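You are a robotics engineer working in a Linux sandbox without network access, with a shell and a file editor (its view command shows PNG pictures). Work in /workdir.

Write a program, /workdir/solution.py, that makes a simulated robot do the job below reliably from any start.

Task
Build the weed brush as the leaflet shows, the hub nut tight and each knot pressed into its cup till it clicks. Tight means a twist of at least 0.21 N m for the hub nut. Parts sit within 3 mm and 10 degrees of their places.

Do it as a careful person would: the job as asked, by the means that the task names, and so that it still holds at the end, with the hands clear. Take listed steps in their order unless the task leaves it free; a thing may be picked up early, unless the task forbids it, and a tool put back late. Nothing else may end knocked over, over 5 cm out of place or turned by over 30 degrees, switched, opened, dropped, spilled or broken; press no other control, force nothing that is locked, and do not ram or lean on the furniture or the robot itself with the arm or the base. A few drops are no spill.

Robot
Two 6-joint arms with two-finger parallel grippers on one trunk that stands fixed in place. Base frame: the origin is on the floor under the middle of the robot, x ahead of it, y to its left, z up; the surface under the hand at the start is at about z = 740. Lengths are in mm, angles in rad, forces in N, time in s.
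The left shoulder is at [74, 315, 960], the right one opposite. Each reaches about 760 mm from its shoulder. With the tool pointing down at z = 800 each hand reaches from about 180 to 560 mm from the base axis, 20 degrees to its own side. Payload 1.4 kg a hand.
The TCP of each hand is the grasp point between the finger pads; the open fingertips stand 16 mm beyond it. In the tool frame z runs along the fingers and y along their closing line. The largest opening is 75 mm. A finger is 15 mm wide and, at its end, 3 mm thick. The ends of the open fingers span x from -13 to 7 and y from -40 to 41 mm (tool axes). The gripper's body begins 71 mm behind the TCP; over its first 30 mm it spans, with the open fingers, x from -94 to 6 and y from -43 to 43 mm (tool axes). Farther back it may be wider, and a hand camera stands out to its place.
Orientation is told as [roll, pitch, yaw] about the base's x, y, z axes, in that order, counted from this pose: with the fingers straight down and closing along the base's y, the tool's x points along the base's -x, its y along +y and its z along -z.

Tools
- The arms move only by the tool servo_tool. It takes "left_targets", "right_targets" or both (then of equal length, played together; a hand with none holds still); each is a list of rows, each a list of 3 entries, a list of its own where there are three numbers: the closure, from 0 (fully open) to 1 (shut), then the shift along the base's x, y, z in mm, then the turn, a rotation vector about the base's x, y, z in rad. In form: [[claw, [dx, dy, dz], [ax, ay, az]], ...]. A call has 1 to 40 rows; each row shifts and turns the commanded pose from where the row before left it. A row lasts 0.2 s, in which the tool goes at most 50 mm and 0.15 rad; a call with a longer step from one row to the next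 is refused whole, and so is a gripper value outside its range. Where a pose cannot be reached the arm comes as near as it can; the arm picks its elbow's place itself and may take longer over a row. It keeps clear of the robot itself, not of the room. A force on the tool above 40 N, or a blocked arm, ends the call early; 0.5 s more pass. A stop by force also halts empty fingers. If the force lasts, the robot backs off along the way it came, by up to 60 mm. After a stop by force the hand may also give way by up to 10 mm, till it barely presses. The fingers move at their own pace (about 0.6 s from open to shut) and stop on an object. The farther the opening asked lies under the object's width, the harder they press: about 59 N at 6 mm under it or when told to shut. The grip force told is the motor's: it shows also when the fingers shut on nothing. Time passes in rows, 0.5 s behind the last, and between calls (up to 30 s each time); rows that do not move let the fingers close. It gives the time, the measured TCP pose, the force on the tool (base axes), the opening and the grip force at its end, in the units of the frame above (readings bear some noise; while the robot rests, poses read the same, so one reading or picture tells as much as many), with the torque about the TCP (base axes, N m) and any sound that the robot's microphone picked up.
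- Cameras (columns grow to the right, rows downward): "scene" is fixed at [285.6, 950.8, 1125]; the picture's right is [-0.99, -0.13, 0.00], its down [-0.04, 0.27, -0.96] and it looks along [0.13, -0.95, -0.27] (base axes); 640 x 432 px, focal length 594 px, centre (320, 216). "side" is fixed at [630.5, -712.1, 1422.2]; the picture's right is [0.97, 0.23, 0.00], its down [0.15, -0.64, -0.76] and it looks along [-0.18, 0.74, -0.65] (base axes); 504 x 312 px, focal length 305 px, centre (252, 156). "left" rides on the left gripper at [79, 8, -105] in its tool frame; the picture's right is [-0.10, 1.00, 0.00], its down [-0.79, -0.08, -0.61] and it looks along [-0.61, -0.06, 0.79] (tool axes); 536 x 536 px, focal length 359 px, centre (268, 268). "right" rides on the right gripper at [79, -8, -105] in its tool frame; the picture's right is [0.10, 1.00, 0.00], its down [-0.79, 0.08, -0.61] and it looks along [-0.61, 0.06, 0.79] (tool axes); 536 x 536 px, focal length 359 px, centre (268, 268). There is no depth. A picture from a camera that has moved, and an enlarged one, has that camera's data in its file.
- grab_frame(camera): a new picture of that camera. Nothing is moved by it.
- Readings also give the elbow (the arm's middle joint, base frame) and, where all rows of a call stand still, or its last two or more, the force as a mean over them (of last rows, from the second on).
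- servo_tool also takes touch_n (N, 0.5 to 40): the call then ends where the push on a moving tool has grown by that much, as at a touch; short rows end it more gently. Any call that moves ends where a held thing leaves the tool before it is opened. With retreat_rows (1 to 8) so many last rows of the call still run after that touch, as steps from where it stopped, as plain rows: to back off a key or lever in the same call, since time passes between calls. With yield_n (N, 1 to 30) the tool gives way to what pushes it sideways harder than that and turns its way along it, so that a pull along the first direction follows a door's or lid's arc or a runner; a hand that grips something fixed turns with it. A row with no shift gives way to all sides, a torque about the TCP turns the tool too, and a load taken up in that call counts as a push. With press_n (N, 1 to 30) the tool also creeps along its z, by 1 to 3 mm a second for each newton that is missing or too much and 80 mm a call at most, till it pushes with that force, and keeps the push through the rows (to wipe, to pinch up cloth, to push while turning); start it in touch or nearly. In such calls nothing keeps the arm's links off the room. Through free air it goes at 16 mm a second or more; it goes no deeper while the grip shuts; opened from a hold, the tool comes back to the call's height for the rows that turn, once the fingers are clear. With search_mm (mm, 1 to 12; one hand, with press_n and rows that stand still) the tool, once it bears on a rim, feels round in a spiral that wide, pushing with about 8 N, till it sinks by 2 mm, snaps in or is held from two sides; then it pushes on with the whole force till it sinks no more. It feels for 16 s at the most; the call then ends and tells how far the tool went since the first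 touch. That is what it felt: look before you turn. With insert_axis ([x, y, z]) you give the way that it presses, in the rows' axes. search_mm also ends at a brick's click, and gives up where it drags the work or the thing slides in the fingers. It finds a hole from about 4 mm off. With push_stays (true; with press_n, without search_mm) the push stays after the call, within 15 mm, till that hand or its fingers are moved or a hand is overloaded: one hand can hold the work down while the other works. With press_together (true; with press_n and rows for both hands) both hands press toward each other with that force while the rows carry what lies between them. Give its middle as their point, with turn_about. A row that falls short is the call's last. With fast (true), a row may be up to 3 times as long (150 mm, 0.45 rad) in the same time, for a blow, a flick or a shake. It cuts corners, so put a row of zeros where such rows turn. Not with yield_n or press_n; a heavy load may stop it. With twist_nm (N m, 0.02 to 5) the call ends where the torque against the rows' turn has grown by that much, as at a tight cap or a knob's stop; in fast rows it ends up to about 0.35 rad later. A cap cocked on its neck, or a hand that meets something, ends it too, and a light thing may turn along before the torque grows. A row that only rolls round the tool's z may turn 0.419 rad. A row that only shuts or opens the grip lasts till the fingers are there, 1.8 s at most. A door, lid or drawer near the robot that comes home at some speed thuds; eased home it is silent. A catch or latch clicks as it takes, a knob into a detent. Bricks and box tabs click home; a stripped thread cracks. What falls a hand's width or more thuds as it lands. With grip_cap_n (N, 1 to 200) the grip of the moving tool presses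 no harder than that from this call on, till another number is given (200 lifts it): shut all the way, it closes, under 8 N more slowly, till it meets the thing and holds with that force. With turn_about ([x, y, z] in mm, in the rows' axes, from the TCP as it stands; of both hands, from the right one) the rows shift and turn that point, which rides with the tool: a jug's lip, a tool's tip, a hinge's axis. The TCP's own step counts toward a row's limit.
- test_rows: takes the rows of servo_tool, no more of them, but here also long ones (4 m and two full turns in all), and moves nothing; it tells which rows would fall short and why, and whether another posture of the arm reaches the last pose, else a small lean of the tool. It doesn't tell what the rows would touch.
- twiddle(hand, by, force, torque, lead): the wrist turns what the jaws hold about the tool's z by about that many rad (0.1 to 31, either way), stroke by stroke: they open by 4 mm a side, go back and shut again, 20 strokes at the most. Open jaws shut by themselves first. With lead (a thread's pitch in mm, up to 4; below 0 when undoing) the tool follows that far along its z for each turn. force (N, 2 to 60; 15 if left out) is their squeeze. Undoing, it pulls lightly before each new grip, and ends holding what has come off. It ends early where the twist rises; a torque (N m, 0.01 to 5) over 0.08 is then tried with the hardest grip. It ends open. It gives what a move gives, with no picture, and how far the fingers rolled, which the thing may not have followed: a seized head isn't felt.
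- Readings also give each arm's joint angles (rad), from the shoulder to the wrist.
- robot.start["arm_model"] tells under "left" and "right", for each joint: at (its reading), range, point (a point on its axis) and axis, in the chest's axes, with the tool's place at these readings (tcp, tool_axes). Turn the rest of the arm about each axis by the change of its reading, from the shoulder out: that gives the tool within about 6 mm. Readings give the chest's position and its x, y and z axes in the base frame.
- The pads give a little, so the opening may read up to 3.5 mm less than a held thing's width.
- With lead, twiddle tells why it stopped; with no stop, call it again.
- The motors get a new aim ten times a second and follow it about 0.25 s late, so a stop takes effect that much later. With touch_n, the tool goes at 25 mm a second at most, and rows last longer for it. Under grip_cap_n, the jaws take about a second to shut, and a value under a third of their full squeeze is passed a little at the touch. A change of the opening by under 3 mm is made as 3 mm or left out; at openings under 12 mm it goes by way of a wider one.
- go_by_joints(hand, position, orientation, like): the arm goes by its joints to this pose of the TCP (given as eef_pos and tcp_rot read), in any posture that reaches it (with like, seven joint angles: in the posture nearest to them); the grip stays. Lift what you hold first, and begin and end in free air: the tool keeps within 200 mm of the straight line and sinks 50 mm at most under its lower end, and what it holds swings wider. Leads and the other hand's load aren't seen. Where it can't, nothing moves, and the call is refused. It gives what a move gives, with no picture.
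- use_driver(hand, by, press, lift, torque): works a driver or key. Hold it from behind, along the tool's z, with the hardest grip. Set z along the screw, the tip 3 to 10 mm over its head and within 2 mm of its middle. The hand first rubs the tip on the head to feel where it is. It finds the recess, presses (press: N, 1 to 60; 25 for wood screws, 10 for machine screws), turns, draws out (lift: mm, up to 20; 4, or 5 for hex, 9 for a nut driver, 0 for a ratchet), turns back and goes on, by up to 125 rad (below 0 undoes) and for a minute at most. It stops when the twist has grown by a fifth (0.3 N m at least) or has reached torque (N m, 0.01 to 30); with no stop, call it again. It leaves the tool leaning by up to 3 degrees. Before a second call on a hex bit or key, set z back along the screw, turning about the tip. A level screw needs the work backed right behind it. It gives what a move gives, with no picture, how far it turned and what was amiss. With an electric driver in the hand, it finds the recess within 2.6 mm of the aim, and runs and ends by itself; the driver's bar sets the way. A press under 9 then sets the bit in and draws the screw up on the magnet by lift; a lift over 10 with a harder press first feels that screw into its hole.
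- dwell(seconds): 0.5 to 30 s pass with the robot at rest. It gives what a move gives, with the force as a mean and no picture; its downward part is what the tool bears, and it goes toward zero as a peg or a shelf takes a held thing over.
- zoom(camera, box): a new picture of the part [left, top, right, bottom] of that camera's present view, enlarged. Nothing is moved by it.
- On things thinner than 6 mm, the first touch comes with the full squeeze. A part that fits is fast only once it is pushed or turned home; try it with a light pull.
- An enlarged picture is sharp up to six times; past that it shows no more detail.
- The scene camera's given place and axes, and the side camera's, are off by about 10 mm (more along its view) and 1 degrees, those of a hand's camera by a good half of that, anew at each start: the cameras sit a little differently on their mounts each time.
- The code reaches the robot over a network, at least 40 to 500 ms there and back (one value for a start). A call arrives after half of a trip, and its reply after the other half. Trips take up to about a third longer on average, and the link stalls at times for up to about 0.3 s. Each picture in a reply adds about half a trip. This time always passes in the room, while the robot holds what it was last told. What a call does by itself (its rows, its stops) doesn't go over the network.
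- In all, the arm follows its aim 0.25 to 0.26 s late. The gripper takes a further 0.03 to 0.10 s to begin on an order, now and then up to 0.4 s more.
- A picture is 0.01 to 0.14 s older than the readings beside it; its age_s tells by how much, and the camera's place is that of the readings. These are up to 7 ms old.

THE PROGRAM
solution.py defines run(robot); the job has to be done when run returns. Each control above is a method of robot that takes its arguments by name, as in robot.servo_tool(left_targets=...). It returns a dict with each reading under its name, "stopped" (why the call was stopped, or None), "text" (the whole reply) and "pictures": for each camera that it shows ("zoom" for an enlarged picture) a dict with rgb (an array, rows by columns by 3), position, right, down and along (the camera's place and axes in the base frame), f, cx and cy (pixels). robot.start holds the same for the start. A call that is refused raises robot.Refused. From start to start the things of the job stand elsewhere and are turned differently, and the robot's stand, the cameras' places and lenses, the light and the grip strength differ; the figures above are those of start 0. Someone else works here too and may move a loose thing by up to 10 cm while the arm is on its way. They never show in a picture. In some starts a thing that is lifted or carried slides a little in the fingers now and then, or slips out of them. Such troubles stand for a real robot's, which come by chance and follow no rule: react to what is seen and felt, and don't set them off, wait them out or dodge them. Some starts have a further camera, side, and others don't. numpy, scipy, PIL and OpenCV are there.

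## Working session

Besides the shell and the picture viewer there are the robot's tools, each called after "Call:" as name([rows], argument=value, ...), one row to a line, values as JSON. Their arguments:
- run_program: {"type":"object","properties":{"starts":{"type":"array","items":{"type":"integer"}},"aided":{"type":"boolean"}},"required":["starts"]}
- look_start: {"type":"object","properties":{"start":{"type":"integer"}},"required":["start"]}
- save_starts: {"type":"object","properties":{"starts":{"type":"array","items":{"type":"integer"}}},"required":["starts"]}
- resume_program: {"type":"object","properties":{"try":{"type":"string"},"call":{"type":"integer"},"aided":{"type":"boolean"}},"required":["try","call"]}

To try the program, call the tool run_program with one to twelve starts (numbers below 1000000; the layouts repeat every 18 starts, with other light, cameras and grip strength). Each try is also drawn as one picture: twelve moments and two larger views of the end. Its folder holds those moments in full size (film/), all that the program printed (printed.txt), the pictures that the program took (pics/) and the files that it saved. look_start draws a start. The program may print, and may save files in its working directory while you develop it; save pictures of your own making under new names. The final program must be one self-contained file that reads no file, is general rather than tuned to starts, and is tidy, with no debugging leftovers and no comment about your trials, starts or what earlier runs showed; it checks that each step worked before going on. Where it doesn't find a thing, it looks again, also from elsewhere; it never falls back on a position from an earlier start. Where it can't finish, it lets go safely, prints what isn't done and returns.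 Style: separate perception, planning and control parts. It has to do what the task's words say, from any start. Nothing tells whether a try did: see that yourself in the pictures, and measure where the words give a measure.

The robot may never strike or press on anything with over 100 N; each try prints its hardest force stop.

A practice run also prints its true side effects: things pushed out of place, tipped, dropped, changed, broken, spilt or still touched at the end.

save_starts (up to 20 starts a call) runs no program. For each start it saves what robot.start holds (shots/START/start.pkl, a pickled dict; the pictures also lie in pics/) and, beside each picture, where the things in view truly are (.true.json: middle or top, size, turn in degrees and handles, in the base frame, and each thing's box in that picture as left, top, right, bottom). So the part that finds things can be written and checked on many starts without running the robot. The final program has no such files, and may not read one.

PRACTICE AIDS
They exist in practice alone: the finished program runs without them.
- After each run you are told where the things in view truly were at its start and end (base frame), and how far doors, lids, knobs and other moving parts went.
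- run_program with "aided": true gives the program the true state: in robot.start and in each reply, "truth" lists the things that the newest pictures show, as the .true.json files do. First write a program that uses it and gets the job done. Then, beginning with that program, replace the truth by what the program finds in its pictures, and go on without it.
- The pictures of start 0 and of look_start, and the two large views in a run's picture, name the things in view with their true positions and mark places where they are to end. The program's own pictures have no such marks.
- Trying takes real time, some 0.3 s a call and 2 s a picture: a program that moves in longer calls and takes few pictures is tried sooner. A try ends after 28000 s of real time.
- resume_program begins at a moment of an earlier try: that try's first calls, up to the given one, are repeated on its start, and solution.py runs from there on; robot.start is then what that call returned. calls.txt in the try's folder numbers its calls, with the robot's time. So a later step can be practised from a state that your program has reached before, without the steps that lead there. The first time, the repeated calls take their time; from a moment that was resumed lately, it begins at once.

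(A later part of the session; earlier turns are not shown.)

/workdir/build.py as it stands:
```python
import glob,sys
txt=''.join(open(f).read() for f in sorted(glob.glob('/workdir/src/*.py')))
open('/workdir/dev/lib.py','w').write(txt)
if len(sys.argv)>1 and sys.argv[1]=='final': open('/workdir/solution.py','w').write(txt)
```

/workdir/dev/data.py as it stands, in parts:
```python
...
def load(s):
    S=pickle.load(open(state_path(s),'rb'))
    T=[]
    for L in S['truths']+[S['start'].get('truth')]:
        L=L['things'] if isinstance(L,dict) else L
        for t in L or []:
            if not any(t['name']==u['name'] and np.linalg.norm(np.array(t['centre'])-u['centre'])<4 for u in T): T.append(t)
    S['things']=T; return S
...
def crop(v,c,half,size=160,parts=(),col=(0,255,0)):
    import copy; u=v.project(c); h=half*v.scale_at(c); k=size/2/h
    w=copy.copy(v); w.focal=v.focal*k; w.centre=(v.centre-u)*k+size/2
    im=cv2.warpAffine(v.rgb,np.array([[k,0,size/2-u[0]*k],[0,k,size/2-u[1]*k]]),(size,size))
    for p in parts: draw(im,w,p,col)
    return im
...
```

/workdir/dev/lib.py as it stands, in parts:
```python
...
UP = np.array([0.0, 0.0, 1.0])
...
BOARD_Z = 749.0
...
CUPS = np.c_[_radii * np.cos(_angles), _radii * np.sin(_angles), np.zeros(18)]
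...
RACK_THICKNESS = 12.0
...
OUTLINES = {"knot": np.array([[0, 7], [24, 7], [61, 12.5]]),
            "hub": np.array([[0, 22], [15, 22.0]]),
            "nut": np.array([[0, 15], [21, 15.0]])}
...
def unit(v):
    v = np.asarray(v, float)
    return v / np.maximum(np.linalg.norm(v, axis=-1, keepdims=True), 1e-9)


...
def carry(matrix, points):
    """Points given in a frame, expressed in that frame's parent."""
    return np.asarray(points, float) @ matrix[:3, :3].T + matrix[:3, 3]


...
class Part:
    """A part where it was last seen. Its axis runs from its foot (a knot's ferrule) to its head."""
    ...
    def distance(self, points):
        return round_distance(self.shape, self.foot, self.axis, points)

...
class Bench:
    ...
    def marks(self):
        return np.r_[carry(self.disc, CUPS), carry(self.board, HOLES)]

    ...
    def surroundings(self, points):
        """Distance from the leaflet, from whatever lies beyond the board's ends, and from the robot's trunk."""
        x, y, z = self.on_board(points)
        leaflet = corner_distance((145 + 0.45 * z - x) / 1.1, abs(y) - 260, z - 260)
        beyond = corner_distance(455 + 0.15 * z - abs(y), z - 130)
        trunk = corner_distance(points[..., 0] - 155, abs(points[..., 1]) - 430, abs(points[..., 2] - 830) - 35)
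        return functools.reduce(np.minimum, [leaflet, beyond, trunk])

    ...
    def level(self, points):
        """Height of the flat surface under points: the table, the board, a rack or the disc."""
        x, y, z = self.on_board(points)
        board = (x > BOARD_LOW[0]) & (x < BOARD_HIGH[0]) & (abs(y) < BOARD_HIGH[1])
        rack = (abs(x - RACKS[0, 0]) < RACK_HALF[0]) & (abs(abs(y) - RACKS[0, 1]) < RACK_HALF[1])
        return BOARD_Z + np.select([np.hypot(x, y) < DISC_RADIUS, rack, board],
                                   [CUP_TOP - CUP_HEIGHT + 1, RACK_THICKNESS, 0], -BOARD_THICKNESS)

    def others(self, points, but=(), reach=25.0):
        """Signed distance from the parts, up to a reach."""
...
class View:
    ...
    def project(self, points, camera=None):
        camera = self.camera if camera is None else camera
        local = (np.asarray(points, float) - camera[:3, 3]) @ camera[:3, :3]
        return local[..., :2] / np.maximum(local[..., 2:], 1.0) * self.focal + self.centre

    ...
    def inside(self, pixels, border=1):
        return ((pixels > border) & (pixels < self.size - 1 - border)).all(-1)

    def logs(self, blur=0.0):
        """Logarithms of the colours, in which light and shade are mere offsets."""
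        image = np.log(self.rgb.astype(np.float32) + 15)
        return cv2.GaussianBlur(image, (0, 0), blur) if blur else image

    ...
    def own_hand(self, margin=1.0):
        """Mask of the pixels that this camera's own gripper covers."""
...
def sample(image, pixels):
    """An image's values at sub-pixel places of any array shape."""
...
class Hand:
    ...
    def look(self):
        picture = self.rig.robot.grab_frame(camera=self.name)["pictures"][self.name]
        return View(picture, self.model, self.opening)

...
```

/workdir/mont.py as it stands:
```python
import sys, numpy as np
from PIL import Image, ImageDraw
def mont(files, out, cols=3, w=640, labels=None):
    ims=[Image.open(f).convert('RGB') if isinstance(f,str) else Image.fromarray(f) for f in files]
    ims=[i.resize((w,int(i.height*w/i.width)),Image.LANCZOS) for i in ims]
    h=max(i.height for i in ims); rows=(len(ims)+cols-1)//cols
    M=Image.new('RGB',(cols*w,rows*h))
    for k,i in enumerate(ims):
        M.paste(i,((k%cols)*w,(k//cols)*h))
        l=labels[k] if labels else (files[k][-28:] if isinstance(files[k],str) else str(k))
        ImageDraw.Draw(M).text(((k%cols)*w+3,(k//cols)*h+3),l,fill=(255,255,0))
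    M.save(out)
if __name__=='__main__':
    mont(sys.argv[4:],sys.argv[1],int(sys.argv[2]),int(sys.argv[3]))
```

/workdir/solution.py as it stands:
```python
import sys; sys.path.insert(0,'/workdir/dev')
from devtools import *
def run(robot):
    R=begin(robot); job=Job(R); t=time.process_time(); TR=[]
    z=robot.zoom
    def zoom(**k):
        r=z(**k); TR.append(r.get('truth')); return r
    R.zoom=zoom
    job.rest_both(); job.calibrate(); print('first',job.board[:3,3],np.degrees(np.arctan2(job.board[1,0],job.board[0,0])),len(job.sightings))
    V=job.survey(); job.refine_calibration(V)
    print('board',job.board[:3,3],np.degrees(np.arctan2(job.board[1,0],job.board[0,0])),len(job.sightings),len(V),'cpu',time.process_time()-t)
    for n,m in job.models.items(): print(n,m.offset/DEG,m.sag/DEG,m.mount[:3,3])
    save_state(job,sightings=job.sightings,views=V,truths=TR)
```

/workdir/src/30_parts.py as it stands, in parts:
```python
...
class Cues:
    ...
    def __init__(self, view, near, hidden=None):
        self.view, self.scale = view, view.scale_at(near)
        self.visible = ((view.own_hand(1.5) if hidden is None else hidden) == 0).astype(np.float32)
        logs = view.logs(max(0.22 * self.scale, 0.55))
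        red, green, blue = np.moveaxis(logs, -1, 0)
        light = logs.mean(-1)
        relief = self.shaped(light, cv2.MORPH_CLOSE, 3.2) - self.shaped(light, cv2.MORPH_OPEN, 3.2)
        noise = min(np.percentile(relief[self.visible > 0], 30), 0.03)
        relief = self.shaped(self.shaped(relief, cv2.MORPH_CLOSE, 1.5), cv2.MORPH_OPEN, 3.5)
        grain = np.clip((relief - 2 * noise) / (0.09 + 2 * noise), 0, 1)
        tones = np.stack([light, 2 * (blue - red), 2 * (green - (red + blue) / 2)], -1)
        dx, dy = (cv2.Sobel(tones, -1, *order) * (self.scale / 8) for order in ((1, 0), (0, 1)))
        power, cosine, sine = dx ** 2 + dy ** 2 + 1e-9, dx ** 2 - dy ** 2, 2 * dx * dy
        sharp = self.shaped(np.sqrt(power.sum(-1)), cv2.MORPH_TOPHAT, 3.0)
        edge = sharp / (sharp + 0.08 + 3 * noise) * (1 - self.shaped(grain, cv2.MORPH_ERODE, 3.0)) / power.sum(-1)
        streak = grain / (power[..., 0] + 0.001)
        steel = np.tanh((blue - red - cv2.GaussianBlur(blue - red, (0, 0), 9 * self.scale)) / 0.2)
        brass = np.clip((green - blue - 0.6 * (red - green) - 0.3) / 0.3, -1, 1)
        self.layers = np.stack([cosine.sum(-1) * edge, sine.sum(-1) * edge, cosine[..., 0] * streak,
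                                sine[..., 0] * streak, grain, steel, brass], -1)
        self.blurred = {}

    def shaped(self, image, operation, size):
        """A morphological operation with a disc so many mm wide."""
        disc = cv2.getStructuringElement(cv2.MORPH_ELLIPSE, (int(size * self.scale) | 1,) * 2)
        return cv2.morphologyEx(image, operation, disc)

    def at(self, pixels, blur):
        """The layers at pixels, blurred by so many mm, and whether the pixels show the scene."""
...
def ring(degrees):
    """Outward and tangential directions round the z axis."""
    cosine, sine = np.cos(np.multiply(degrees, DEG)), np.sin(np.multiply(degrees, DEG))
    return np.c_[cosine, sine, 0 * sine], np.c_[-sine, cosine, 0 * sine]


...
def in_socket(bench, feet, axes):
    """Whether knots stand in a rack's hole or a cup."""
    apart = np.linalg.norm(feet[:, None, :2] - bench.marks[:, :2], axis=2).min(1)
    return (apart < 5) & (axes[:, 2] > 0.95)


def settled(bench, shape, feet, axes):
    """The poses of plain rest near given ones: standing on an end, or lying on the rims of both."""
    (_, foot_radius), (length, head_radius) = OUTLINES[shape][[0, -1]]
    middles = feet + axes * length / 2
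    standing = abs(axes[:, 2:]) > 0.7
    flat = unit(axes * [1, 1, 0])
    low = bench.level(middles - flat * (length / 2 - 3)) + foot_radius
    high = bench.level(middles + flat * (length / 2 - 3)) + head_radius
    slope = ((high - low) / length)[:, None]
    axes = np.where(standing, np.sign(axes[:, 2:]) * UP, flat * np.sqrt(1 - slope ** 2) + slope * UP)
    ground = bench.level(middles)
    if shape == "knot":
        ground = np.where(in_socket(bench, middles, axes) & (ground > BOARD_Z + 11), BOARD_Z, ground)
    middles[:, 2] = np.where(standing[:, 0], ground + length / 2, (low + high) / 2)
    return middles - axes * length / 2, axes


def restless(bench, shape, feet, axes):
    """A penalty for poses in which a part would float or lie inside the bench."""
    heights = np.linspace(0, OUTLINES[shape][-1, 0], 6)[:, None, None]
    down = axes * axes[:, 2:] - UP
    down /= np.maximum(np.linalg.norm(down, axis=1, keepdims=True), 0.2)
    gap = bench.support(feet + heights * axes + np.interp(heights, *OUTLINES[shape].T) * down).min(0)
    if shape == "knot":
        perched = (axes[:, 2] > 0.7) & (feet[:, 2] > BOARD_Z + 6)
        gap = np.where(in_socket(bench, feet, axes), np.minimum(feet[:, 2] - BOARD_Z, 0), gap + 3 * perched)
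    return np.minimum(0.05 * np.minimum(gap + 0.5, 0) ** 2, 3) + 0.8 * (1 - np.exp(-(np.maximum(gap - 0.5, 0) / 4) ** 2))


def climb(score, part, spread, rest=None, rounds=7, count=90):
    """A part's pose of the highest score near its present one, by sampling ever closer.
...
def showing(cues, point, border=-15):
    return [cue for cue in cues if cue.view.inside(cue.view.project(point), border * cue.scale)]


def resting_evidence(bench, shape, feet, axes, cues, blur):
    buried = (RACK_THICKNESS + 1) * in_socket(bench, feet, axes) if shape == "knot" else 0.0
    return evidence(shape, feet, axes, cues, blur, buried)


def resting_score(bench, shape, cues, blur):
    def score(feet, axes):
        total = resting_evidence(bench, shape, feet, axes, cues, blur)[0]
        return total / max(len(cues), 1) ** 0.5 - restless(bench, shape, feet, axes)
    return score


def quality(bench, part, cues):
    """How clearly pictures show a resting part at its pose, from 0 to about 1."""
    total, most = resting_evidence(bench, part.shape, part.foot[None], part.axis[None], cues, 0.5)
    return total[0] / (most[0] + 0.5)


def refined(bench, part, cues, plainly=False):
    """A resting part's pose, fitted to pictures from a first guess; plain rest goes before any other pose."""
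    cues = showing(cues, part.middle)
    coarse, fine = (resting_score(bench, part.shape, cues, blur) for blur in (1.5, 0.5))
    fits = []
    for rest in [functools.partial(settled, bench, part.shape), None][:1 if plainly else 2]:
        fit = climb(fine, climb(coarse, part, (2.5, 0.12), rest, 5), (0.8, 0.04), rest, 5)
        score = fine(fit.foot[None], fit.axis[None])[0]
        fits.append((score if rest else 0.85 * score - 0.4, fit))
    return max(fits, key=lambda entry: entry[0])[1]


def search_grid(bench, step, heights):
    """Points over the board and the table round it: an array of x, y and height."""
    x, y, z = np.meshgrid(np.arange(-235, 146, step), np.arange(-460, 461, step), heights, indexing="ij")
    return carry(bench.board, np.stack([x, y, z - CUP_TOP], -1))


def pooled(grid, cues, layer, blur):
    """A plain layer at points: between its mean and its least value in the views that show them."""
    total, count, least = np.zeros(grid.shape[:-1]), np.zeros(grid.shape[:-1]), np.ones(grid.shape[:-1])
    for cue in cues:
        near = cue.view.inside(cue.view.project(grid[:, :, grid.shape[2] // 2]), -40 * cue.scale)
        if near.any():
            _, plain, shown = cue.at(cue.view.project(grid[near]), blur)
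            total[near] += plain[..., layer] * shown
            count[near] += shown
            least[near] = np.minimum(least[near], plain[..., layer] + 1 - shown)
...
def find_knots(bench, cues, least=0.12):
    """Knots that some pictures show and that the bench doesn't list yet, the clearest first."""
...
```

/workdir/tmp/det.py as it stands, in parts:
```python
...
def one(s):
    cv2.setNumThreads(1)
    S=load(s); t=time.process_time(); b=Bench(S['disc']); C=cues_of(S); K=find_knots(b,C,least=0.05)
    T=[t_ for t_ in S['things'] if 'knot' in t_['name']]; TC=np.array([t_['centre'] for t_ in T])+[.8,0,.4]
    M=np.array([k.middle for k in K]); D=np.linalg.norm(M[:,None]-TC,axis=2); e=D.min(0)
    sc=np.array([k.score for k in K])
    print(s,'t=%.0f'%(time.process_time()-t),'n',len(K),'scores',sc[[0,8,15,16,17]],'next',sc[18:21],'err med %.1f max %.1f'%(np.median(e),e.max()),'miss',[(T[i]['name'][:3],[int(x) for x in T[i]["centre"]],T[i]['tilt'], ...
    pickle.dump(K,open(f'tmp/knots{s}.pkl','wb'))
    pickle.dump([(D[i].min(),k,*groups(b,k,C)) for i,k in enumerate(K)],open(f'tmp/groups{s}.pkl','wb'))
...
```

```bash
cd /workdir && cat > tmp/miss.py <<'EOF'
import sys; sys.path.insert(0,'/workdir/dev')
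from data import *
ims=[];L=[]
for s in [int(a) for a in sys.argv[2:]]:
    S=load(s); K=pickle.load(open(f'tmp/knots{s}.pkl','rb')); M=np.array([k.middle for k in K])
    for t in S['things']:
        if 'knot' not in t['name']: continue
        c=np.array(t['centre'])+[.8,0,.4]; d=np.linalg.norm(M-c,axis=1); i=d.argmin()
        if d[i]>float(sys.argv[1]):
            vs=sorted([v for v in S['views'] if v.inside(v.project(c+(20*UP if t['tilt']<10 else 0)),-20)],key=lambda v:np.linalg.norm(v.project(c)-[268,200]))
            for j in range(3):
                if j<len(vs):
                    im=crop(vs[j],c,48,180,[K[i]]); cv2.circle(im,(90,90),2,(255,0,0),-1)
                else: im=np.zeros((180,180,3),np.uint8)
                ims.append(im); L.append('%d e%.1f n%d'%(s,d[i],len(vs)))
mont.mont(ims,'tmp/a.png',9,180,labels=L)
EOF
sed -i 's/sc\[\[0,8,15,16,17\]\]/sc[[0,8]],sc[15:18]/' tmp/det.py; ./py tmp/det.py 19 26 28 31 34; ./py tmp/miss.py 4 18 19 20 22 25 26 28 29 31 33 34
```

```text
26 t=14 n 17 scores [0.82 0.67] [0.17 0.08] next [] err med 1.6 max 82.3 miss [('whi', [326, 361, 758], 85, 45.2, 14), ('whi', [351, -130, 758], 85, 41.1, 10), ('whi', [475, -327, 758], 85, 82.3, 8), ('bro', [420, 281, 779], 0, 56.4, 11), ('bro', [578, -189, 758], 84, 4.9, 13)]
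19 t=18 n 17 scores [1.03 0.68] [0.58 0.52] next [] err med 1.2 max 49.1 miss [('whi', [541, 181, 758], 85, 49.1, 13)]
28 t=18 n 17 scores [0.96 0.64] [0.54 0.52] next [] err med 1.3 max 55.2 miss [('whi', [460, 281, 779], 0, 55.2, 3), ('whi', [392, -190, 758], 85, 3.4, 0), ('bro', [384, -292, 757], 82, 3.4, 15)]
31 t=15 n 17 scores [0.98 0.64] [0.36 0.17] next [] err med 1.5 max 76.3 miss [('whi', [438, 183, 758], 85, 56.5, 13), ('bro', [550, 365, 758], 85, 3.2, 10), ('bla', [523, 172, 758], 85, 76.3, 13)]
34 t=18 n 17 scores [0.99 0.67] [0.43 0.37] next [] err med 1.4 max 56.5 miss [('whi', [385, 67, 779], 0, 56.5, 6)]
```

View /workdir/tmp/a.png

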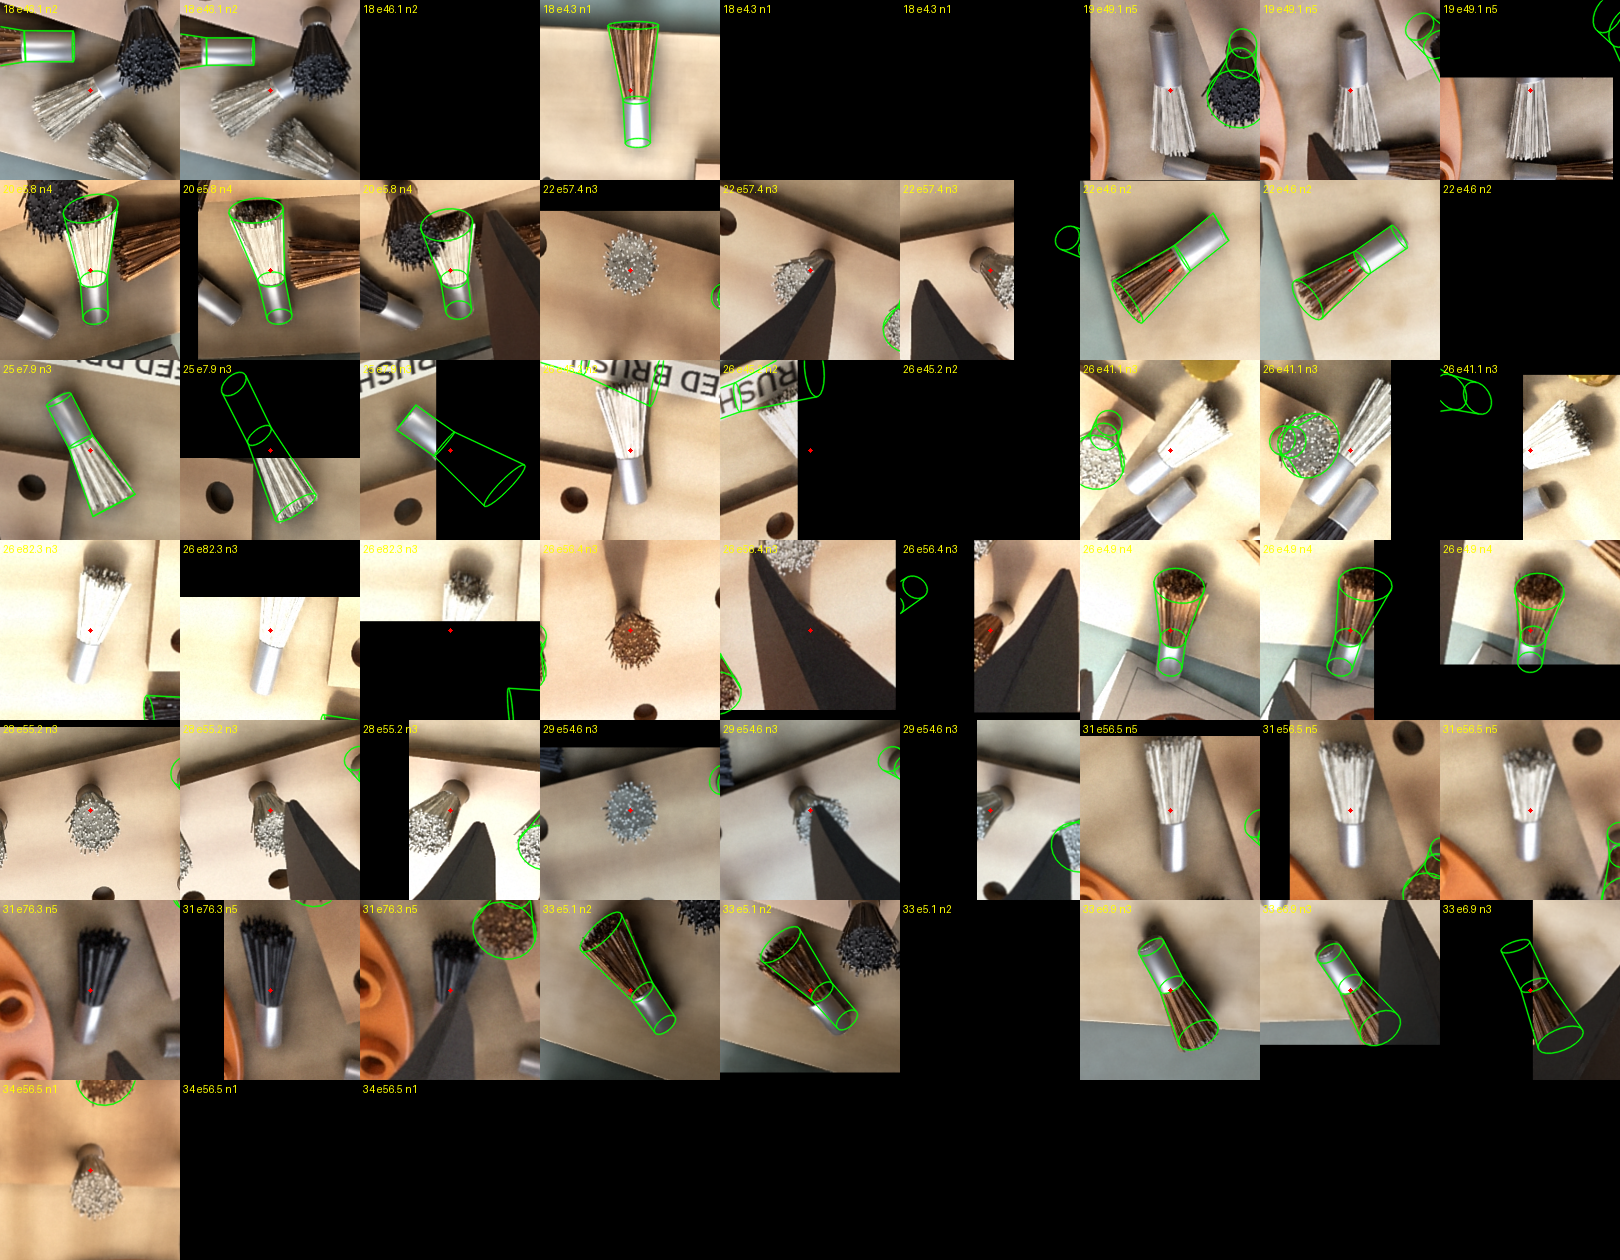

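```bash
cd /workdir && python3 - <<'EOF'
p='src/30_parts.py'; s=open(p).read()
i=s.index('def settled('); j=s.index('def restless(')
s=s[:i]+'''def settled(bench, shape, feet, axes):
    """The poses of plain rest near given ones: standing on an end, or lying on what carries both halves."""
    length = OUTLINES[shape][-1, 0]
    middles = feet + axes * length / 2
    stations = np.linspace(-length / 2, length / 2, 10)
    flat = unit(axes * [1, 1, 0])
    lowest = bench.level(middles + stations[:, None, None] * flat).T + np.interp(stations + length / 2, *OUTLINES[shape].T)
    first, second = np.array(list(itertools.product(range(5), range(5, 10)))).T
    slopes = (lowest[:, second] - lowest[:, first]) / (stations[second] - stations[first])
    heights = lowest[:, first] - slopes * stations[first]
    slope = np.clip(np.take_along_axis(slopes, heights.argmax(1)[:, None], 1), -0.6, 0.6)
    standing = abs(axes[:, 2:]) > 0.7
    axes = np.where(standing, np.sign(axes[:, 2:]) * UP, unit(flat + slope * UP))
    ground = bench.level(middles)
    if shape == "knot":
        ground = np.where(in_socket(bench, middles, axes) & (ground > BOARD_Z + 11), BOARD_Z, ground)
    middles[:, 2] = np.where(standing[:, 0], ground + length / 2, heights.max(1))
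    return middles - axes * length / 2, axes


'''+s[j:]
i=s.index('def resting_score(')
s=s[:i]+'''def resting_score(bench, shape, cues, blur):
    def score(feet, axes):
        total, most = resting_evidence(bench, shape, feet, axes, cues, blur)
        return total / np.sqrt(0.1 * most + 0.5) - restless(bench, shape, feet, axes)
    return score


def quality(bench, part, cues):
    """How clearly pictures show a resting part at its pose, from 0 to about 1."""
    total, most = resting_evidence(bench, part.shape, part.foot[None], part.axis[None], cues, 0.5)
    return total[0] / (most[0] + 0.5)


def refined(bench, part, cues, freely=False):
    """A part's pose, fitted to pictures from a first guess: one of plain rest, or freely any."""
    cues = showing(cues, part.middle, -35)
    rest = None if freely else functools.partial(settled, bench, part.shape)
    for blur, spread in ((1.5, (2.0, 0.1)), (0.5, (0.8, 0.04))):
        part = climb(resting_score(bench, part.shape, cues, blur), part, spread, rest, 7 if freely else 4)
    return part


def level_spots(bench, step):
    """Points on the board and on the table round it."""
    x, y = np.meshgrid(np.arange(-236, 146, step), np.arange(-470, 471, step))
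    spots = carry(bench.board, np.c_[x.ravel(), y.ravel(), np.zeros(x.size)])
    spots[:, 2] = bench.level(spots)
    return spots[(bench.surroundings(spots) > -12) & (np.linalg.norm(spots - bench.disc[:3, 3], axis=1) > 25)]


def pooled(points, cues, layer, blur):
    """A plain layer's mean at points, over the views that show them."""
    total, count = np.zeros(len(points)), np.zeros(len(points))
    for cue in cues:
        _, plain, shown = cue.at(cue.view.project(points), blur)
        total += plain[:, layer] * shown
        count += shown
    return total / (count + 0.05)


def trial_poses(bench, shape, cues, spots):
    """Poses of plain rest at spots that are worth a closer look."""
    if shape != "knot":
        if shape == "nut":
            spots = spots[pooled(spots + 18 * UP, cues, 2, 2.0) > -0.5]
        return spots, np.tile(UP, (len(spots), 1))
    holes = bench.marks[len(CUPS):] - RACK_THICKNESS * UP
    standing = np.r_[holes, spots[pooled(spots + 56 * UP, cues, 0, 3.0) > 0.6]]
    heads = spots[::2][pooled(spots[::2] + 10 * UP, cues, 0, 3.0) > 0.6]
    headings = ring(np.arange(0, 360, 15))[0]
    feet = np.r_[standing, (heads[:, None] - 45 * headings).reshape(-1, 3)]
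    return feet, np.r_[np.tile(UP, (len(standing), 1)), np.tile(headings, (len(heads), 1))]


def overlap(first, second):
    """How deep two parts' axes lie in each other."""
    return -min(a.distance(b.at(np.linspace(3, b.length - 3, 12))).min() for a, b in ((first, second), (second, first)))


def find_parts(bench, shape, cues, spots, most, least=0.3):
    """Up to so many parts of a shape that pictures show at spots, and that the bench doesn't list; the clearest first."""
    feet, axes = trial_poses(bench, shape, cues, spots)
    if not len(feet):
        return []
    score = resting_score(bench, shape, cues, 1.5)
    chunks = [settled(bench, shape, feet[rows], axes[rows]) for rows in np.array_split(range(len(feet)), len(feet) // 3000 + 1)]
    feet, axes = map(np.concatenate, zip(*chunks))
    scores = np.concatenate([score(*chunk) for chunk in chunks])
    middles = feet + axes * OUTLINES[shape][-1, 0] / 2
    scores[bench.others(middles) < 0] = 0
    found = []
    while scores.max() > 0.3 and len(found) < 3 * most + 6:
        best = scores.argmax()
        part = refined(bench, Part(shape, feet[best], axes[best]), cues)
        found.append((quality(bench, part, cues), part))
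        scores[(np.linalg.norm(middles - middles[best], axis=1) < 14) & (axes @ axes[best] > 0.8)] = 0
        if found[-1][0] > 0.55:
            scores[part.distance(middles) < 3] = 0
    kept = []
    for clearness, part in sorted(found, key=lambda entry: -entry[0]):
        if clearness > least and all(overlap(part, other) < 0 for other in kept + bench.parts):
            part.score = clearness
            kept.append(part)
    return kept[:most]
'''
s=s.replace('''        grain = np.clip((relief - 2 * noise) / (0.09 + 2 * noise), 0, 1)
''','''        grain = np.clip((relief - 2 * noise) / (0.09 + 2 * noise), 0, 1)
        glare = self.shaped(self.shaped(np.clip((view.rgb.min(-1) - 236.0) / 12, 0, 1).astype(np.float32),
                                        cv2.MORPH_CLOSE, 1.5), cv2.MORPH_OPEN, 6.0)
        grain = np.maximum(grain, 0.9 * glare)
''')
s=s.replace("streak = grain / (power[..., 0] + 0.001)","streak = grain / (power[..., 0] + 0.001 * (1.01 - glare))")
open(p,'w').write(s)
p='tmp/det.py'; s=open(p).read()
s=s.replace("K=find_knots(b,C,least=0.05)","""sp=level_spots(b,3.0); X={}
    for n in ('hub','nut'):
        X[n]=find_parts(b,n,C,sp,3,0.0); c=[t_ for t_ in S['things'] if n==t_['name'][-3:]][0]['centre']
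        print(s,n,[('%.2f'%k.score,'%.1f'%np.linalg.norm(k.middle-c-[.8,0,.4])) for k in X[n]],end=' ')
    b.parts+=X['hub'][:1]+X['nut'][:1]; pickle.dump(X,open(f'tmp/others{s}.pkl','wb'))
    K=find_parts(b,'knot',C,sp,21,0.1)""").replace("print(s,'t=","print('t=")
open(p,'w').write(s)
EOF
python3 build.py; ./py tmp/det.py
```

```text
19 hub [('1.24', '2.1'), ('0.59', '448.9'), ('0.58', '294.1')] 19 nut [('1.22', '0.6'), ('0.40', '224.6'), ('0.34', '429.9')] t=17 n 19 scores [1.04 0.66] [0.58 0.52 0.5 ] next [0.12] err med 1.2 max 3.1 miss [('bro', [401, -360, 758], 85, 3.1, 0)]
18 hub [('1.47', '0.2'), ('0.52', '134.3'), ('0.51', '310.1')] 18 nut [('1.32', '1.3'), ('0.39', '478.5'), ('0.36', '274.1')] t=17 n 18 scores [0.86 0.68] [0.59 0.56 0.44] next [] err med 0.7 max 3.7 miss [('bro', [353, -330, 758], 85, 3.7, 3)]
21 hub [('1.07', '2.3'), ('0.59', '478.6'), ('0.54', '280.0')] 21 nut [('1.56', '2.3'), ('0.30', '343.2'), ('0.29', '242.4')] t=14 n 20 scores [0.99 0.64] [0.44 0.42 0.36] next [0.24 0.14] err med 1.4 max 3.1 miss [('whi', [368, 267, 758], 85, 3.1, 1)]
20 hub [('1.75', '0.5'), ('0.56', '150.0'), ('0.54', '136.9')] 20 nut [('1.39', '0.4'), ('0.43', '93.9'), ('0.42', '148.0')] t=15 n 19 scores [0.95 0.71] [0.51 0.44 0.39] next [0.29] err med 1.2 max 2.0 miss []
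22 hub [('1.40', '0.9'), ('0.65', '115.7'), ('0.57', '166.9')] 22 nut [('1.46', '9.4'), ('0.39', '406.8'), ('0.37', '493.3')] t=16 n 20 scores [0.99 0.72] [0.59 0.59 0.57] next [0.25 0.1 ] err med 1.4 max 2.2 miss []
23 hub [('1.65', '1.0'), ('0.56', '231.2'), ('0.53', '214.9')] 23 nut [('1.26', '1.2'), ('0.33', '441.6'), ('0.33', '338.2')] t=17 n 19 scores [0.87 0.74] [0.61 0.57 0.46] next [0.26] err med 1.6 max 3.7 miss [('bro', [529, 134, 758], 85, 3.1, 6), ('bro', [420, -271, 779], 0, 3.7, 8)]
24 hub [('0.72', '8.6'), ('0.51', '362.0'), ('0.48', '155.6')] 24 nut [('1.68', '2.6'), ('0.32', '351.3'), ('0.32', '316.8')] t=15 n 20 scores [0.96 0.77] [0.59 0.59 0.51] next [0.26 0.12] err med 1.9 max 3.8 miss [('bro', [518, -207, 758], 85, 3.4, 9), ('bla', [523, 240, 758], 85, 3.8, 14)]
25 hub [('1.50', '1.3'), ('0.51', '168.2'), ('0.49', '339.6')] 25 nut [('1.61', '0.8'), ('0.35', '103.5'), ('0.32', '198.7')] t=16 n 21 scores [0.79 0.71] [0.56 0.56 0.5 ] next [0.39 0.26 0.17] err med 1.3 max 2.7 miss []
26 hub [('1.20', '0.7'), ('0.61', '181.7'), ('0.58', '143.0')] 26 nut [('1.40', '1.0'), ('0.47', '133.5'), ('0.45', '320.8')] t=16 n 18 scores [0.82 0.67] [0.49 0.48 0.22] next [] err med 1.4 max 13.1 miss [('whi', [326, 361, 758], 85, 13.1, 17)]
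27 hub [('1.36', '0.6'), ('0.57', '119.5'), ('0.49', '223.5')] 27 nut [('1.35', '0.6'), ('0.42', '441.6'), ('0.33', '266.0')] t=15 n 21 scores [0.81 0.66] [0.54 0.52 0.48] next [0.24 0.17 0.16] err med 1.2 max 3.1 miss [('bro', [470, -221, 779], 0, 3.1, 11)]
29 hub [('1.31', '2.2'), ('0.63', '276.4'), ('0.51', '268.0')] 29 nut [('1.37', '1.3'), ('0.31', '198.8'), ('0.31', '232.7')] t=15 n 20 scores [0.92 0.61] [0.46 0.46 0.41] next [0.14 0.13] err med 1.2 max 2.7 miss []
28 hub [('1.11', '2.1'), ('0.61', '317.3'), ('0.53', '237.9')] 28 nut [('0.99', '1.2'), ('0.32', '458.9'), ('0.28', '355.9')] t=18 n 19 scores [0.95 0.63] [0.53 0.53 0.52] next [0.2] err med 1.2 max 3.3 miss [('whi', [392, -190, 758], 85, 3.3, 0)]
30 hub [('1.41', '0.2'), ('0.57', '272.1'), ('0.53', '160.8')] 30 nut [('1.25', '1.6'), ('0.33', '428.8'), ('0.28', '375.9')] t=15 n 19 scores [0.86 0.79] [0.61 0.57 0.57] next [0.2] err med 1.3 max 3.0 miss []
31 hub [('1.09', '2.2'), ('0.49', '423.8'), ('0.46', '393.9')] 31 nut [('1.09', '0.9'), ('0.32', '441.0'), ('0.27', '236.8')] t=16 n 20 scores [0.97 0.65] [0.48 0.47 0.36] next [0.17 0.16] err med 1.3 max 3.2 miss [('bro', [550, 365, 758], 85, 3.2, 11)]
32 hub [('1.57', '2.5'), ('0.62', '450.5'), ('0.55', '477.0')] 32 nut [('1.37', '0.4'), ('0.37', '436.7'), ('0.29', '402.3')] t=14 n 18 scores [0.91 0.7 ] [0.63 0.62 0.57] next [] err med 1.4 max 2.8 miss []
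33 hub [('0.75', '8.1'), ('0.49', '232.5'), ('0.48', '182.7')] 33 nut [('1.44', '0.9'), ('0.32', '302.0'), ('0.30', '106.9')] t=14 n 21 scores [1.06 0.78] [0.48 0.35 0.3 ] next [0.23 0.22 0.18] err med 1.3 max 5.1 miss [('bro', [539, -172, 758], 85, 5.1, 15), ('bro', [567, -308, 758], 85, 4.0, 7)]
35 hub [('1.14', '2.0'), ('0.57', '261.1'), ('0.55', '452.7')] 35 nut [('1.42', '1.0'), ('0.45', '257.2'), ('0.41', '300.3')] t=13 n 20 scores [0.85 0.66] [0.58 0.57 0.56] next [0.27 0.22] err med 1.5 max 3.8 miss [('bro', [549, -207, 758], 85, 3.8, 12), ('bro', [332, -356, 758], 85, 3.3, 4)]
34 hub [('0.80', '8.5'), ('0.51', '318.3'), ('0.48', '370.1')] 34 nut [('1.19', '0.6'), ('0.51', '184.1'), ('0.41', '259.8')] t=18 n 18 scores [0.99 0.66] [0.48 0.44 0.32] next [] err med 1.5 max 2.1 miss []
```

```bash
cd /workdir
cat > tmp/t.py <<'EOF'
import sys; sys.path.insert(0,'/workdir/dev')
from data import *
rows=[]
for s in range(18,36):
    S=load(s); K=pickle.load(open(f'tmp/knots{s}.pkl','rb'))[:18]
    T=[t for t in S['things'] if 'knot' in t['name']]; TC=np.array([t['centre'] for t in T])
    for k in K:
        d=np.linalg.norm(TC-k.middle,axis=1); name=T[d.argmin()]['name'][:5] if d.min()<6 else 'other'
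        for v in S['views']:
            pts=k.at(np.linspace(36,58,8))[:,None]+3.5*np.array([[0,0,0],[1,0,0],[-1,0,0],[0,1,0],[0,-1,0]])
            if k.axis[2]>.7: pts=k.at(np.linspace(52,60,4))[:,None]+6*np.array([[0,0,0],[1,0,0],[-1,0,0],[0,1,0],[0,-1,0],[.7,.7,0],[-.7,.7,0],[.7,-.7,0],[-.7,-.7,0]])
            u=v.project(pts.reshape(-1,3)); ok=v.inside(u)
            if ok.mean()<.9: continue
            h=v.own_hand(2); ok&=sample(h,u)==0
            if ok.mean()<.9: continue
            L=v.logs(0.8); c=np.median(sample(L,u[ok]),0)
            ring_=k.at(45)*[1,1,0]+BOARD_Z*UP+np.concatenate([r*ring(np.arange(0,360,10))[0] for r in (25,35,45)]); u=v.project(ring_); ok=v.inside(u)&(sample(h,u)==0)
            w=np.median(sample(L,u[ok]),0)
            rows.append((name,k.axis[2]>.7,c,w,s))
pickle.dump(rows,open('tmp/cols.pkl','wb'))
im=np.full((700,1400,3),255,np.uint8)
col={'white':(0,160,255),'brown':(200,90,0),'black':(0,0,0),'other':(120,200,120)}
for name,st,c,w,s in rows:
    for j,(x,y) in enumerate([(c[0]-c[2],c.mean()-4.8),(c[0]-c[2]-(w[0]-w[2])+.4,c.mean()-w.mean())]):
        cv2.circle(im,(int(700*j+200+x*400),int(200-y*280)),3,col[name],1 if st else -1)
for j in (0,1):
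    for x in np.arange(-.4,1.2,.2): cv2.putText(im,'%.1f'%x,(int(700*j+200+x*400),690),0,.4,(0,0,0))
    for y in np.arange(-1.6,.7,.2): cv2.putText(im,'%.1f'%y,(700*j,int(200-y*280)),0,.4,(0,0,0))
mont.mont([im],'tmp/a.png',1,1400)
EOF
./py tmp/t.py
```

```text
(no output)
```

View /workdir/tmp/a.png

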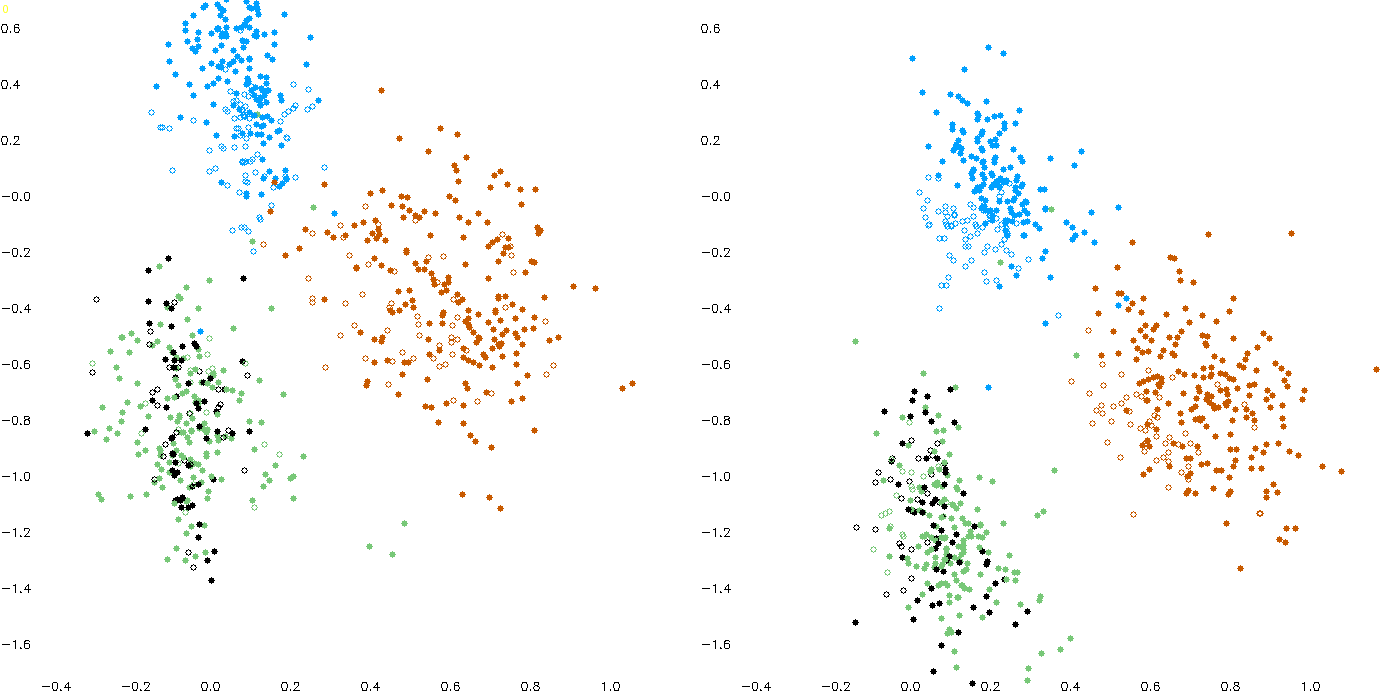

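```bash
cd /workdir && ls runs | tr '\n' ' '; ls runs/016*/pics runs/017*/pics | head -60 | tr '\n' ' '; cat > tmp/t.py <<'EOF'
import sys; sys.path.insert(0,'/workdir/dev')
from data import *
S=load(18); m=S['models']['left']; L=m.linkage
print(L.base,L.shoulder,L.upper,L.fore,L.wrist,L.hand,L.low/DEG,L.high/DEG,L.bend/DEG, m.mount)
print(S['models']['right'].linkage.low/DEG,S['models']['right'].linkage.high/DEG)
EOF
./py tmp/t.py; ./py mont.py tmp/a.png 2 800 start0/pics/000_scene.png start0/pics/000_side.png
```

```text
002_start1 003_start6 004_start0 004_start1 004_start3 005_start0 006_start3 007_start0 007_start1 007_start10 007_start16 007_start2 007_start3 008_start3 009_start1 010_start3 011_start3 012_start3 013_start3 014_start3 015_start3 016_start3 017_start3 018_start3 019_start18 019_start19 019_start20 019_start21 019_start22 019_start23 019_start24 019_start25 019_start26 020_start27 020_start28 020_start29 020_start30 020_start31 020_start32 020_start33 020_start34 020_start35 runs/016_start3/pics: 225_right.json 225_right.png 231_right.json 231_right.png 237_right.json 237_right.png 242_right.json 242_right.png 248_right.json 248_right.png 253_right.json 253_right.png 259_right.json 259_right.png 265_right.json 265_right.png 270_right.json 270_right.png 276_right.json 276_right.png 281_right.json 281_right.png 287_right.json 287_right.png 292_right.json 292_right.png 297_right.json 297_right.png 298_zoom.json 298_zoom.png 299_zoom.json 299_zoom.png  runs/017_start3/pics: 301_zoom.json 301_zoom.png 302_right.json 302_right.png 306_right.json 306_right.png 309_right.json 309_right.png 311_right.json 311_right.png 313_right.json 313_right.png 315_right.json 315_right.png 317_right.json 317_right.png 319_right.json 319_right.png 321_right.json 321_right.png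 323_right.json 323_right.png 325_right.json 325_right.png 327_right.json [ 60.  299.9 960.1] 19.957204213015405 263.9788059674488 252.2241859933341 73.93296448292426 [ 43.95  -0.08 166.29] [-173.    -88.     13.76  -88.    -88.   -118.  ] [148. 118. 175.  88.  88. 118.] 13.759229509724257 [[  -0.1    -0.78   -0.61   89.93]
 [   0.99   -0.08   -0.06   16.38]
 [  -0.     -0.62    0.79 -114.63]
 [   0.      0.      0.      1.  ]]
[-148.    -88.     13.76  -88.    -88.   -118.  ] [173. 118. 175.  88.  88. 118.]
```

View /workdir/tmp/a.png

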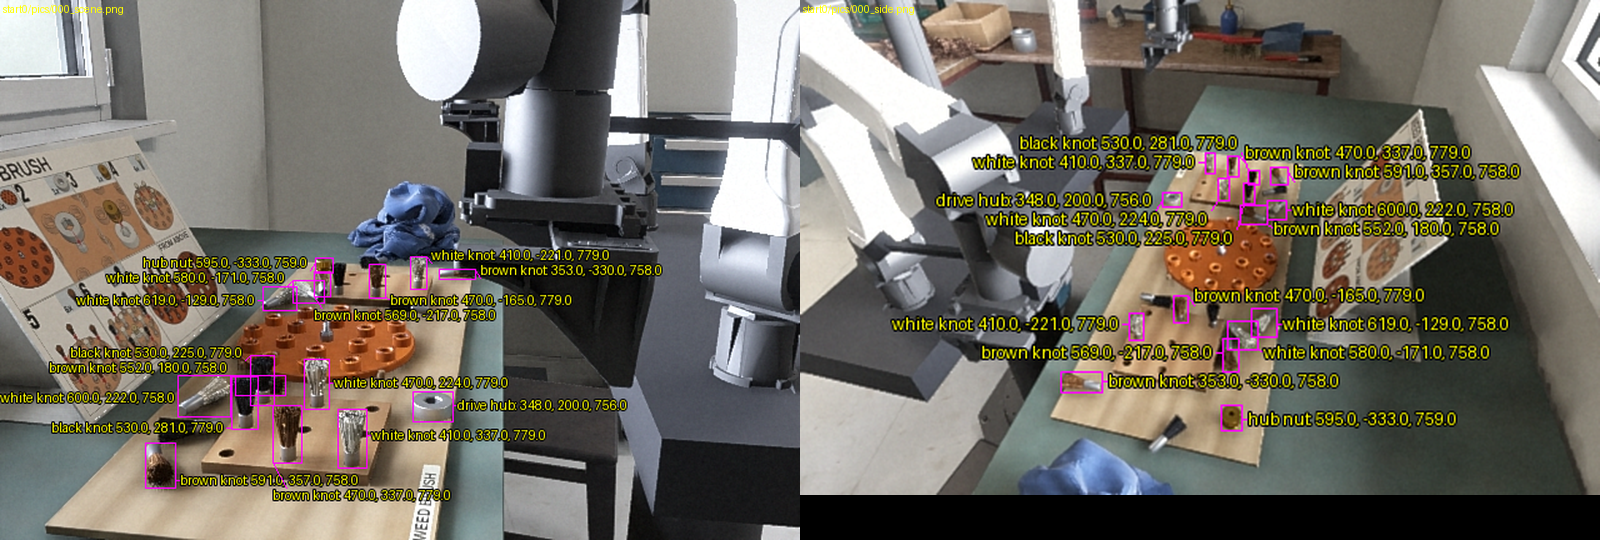

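```bash
cd /workdir && ls runs/017_start3 runs/017_start3/film runs/009_start1/pics runs/009_start1/film | tr '\n' ' '; cat > tmp/t.py <<'EOF'
import sys; sys.path.insert(0,'/workdir/dev')
from data import *
fs=[]
for f in sorted(glob.glob('runs/01[0-8]_start3/pics/*zoom.json'))+sorted(glob.glob('runs/00[6-9]_start[13]/pics/*zoom.json')):
    import json; j=json.load(open(f))
    if j['position'][1]>800 or j['position'][2]>1350: fs.append(f[:-5]+'.png')
print(len(fs)); mont.mont(fs[::max(1,len(fs)//12)][:12],'tmp/a.png',4,400)
EOF
./py tmp/t.py
```

```text
runs/009_start1/film: 00_0s.png 01_13s.png 02_32s.png 03_44s.png 04_56s.png 05_73s.png 06_93s.png 07_106s.png 08_121s.png 09_136s.png 10_162s.png 11_176s.png  runs/009_start1/pics: 085_left.json 085_left.png 088_left.json 088_left.png 090_left.json 090_left.png 092_left.json 092_left.png 095_left.json 095_left.png 097_left.json 097_left.png 099_left.json 099_left.png 101_left.json 101_left.png 104_left.json 104_left.png 106_left.json 106_left.png 108_left.json 108_left.png 112_right.json 112_right.png 114_right.json 114_right.png 117_right.json 117_right.png 119_right.json 119_right.png 121_right.json 121_right.png 123_right.json 123_right.png 126_right.json 126_right.png 128_right.json 128_right.png 130_right.json 130_right.png 132_right.json 132_right.png 135_right.json 135_right.png  runs/017_start3: calls.txt film film.png out.txt pics printed.txt solution.py  runs/017_start3/film: 00_284s.png 01_301s.png 02_317s.png 03_335s.png 04_353s.png 05_373s.png 06_373s.png 07_395s.png 08_418s.png 09_442s.png 10_465s.png 11_466s.png 14
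```

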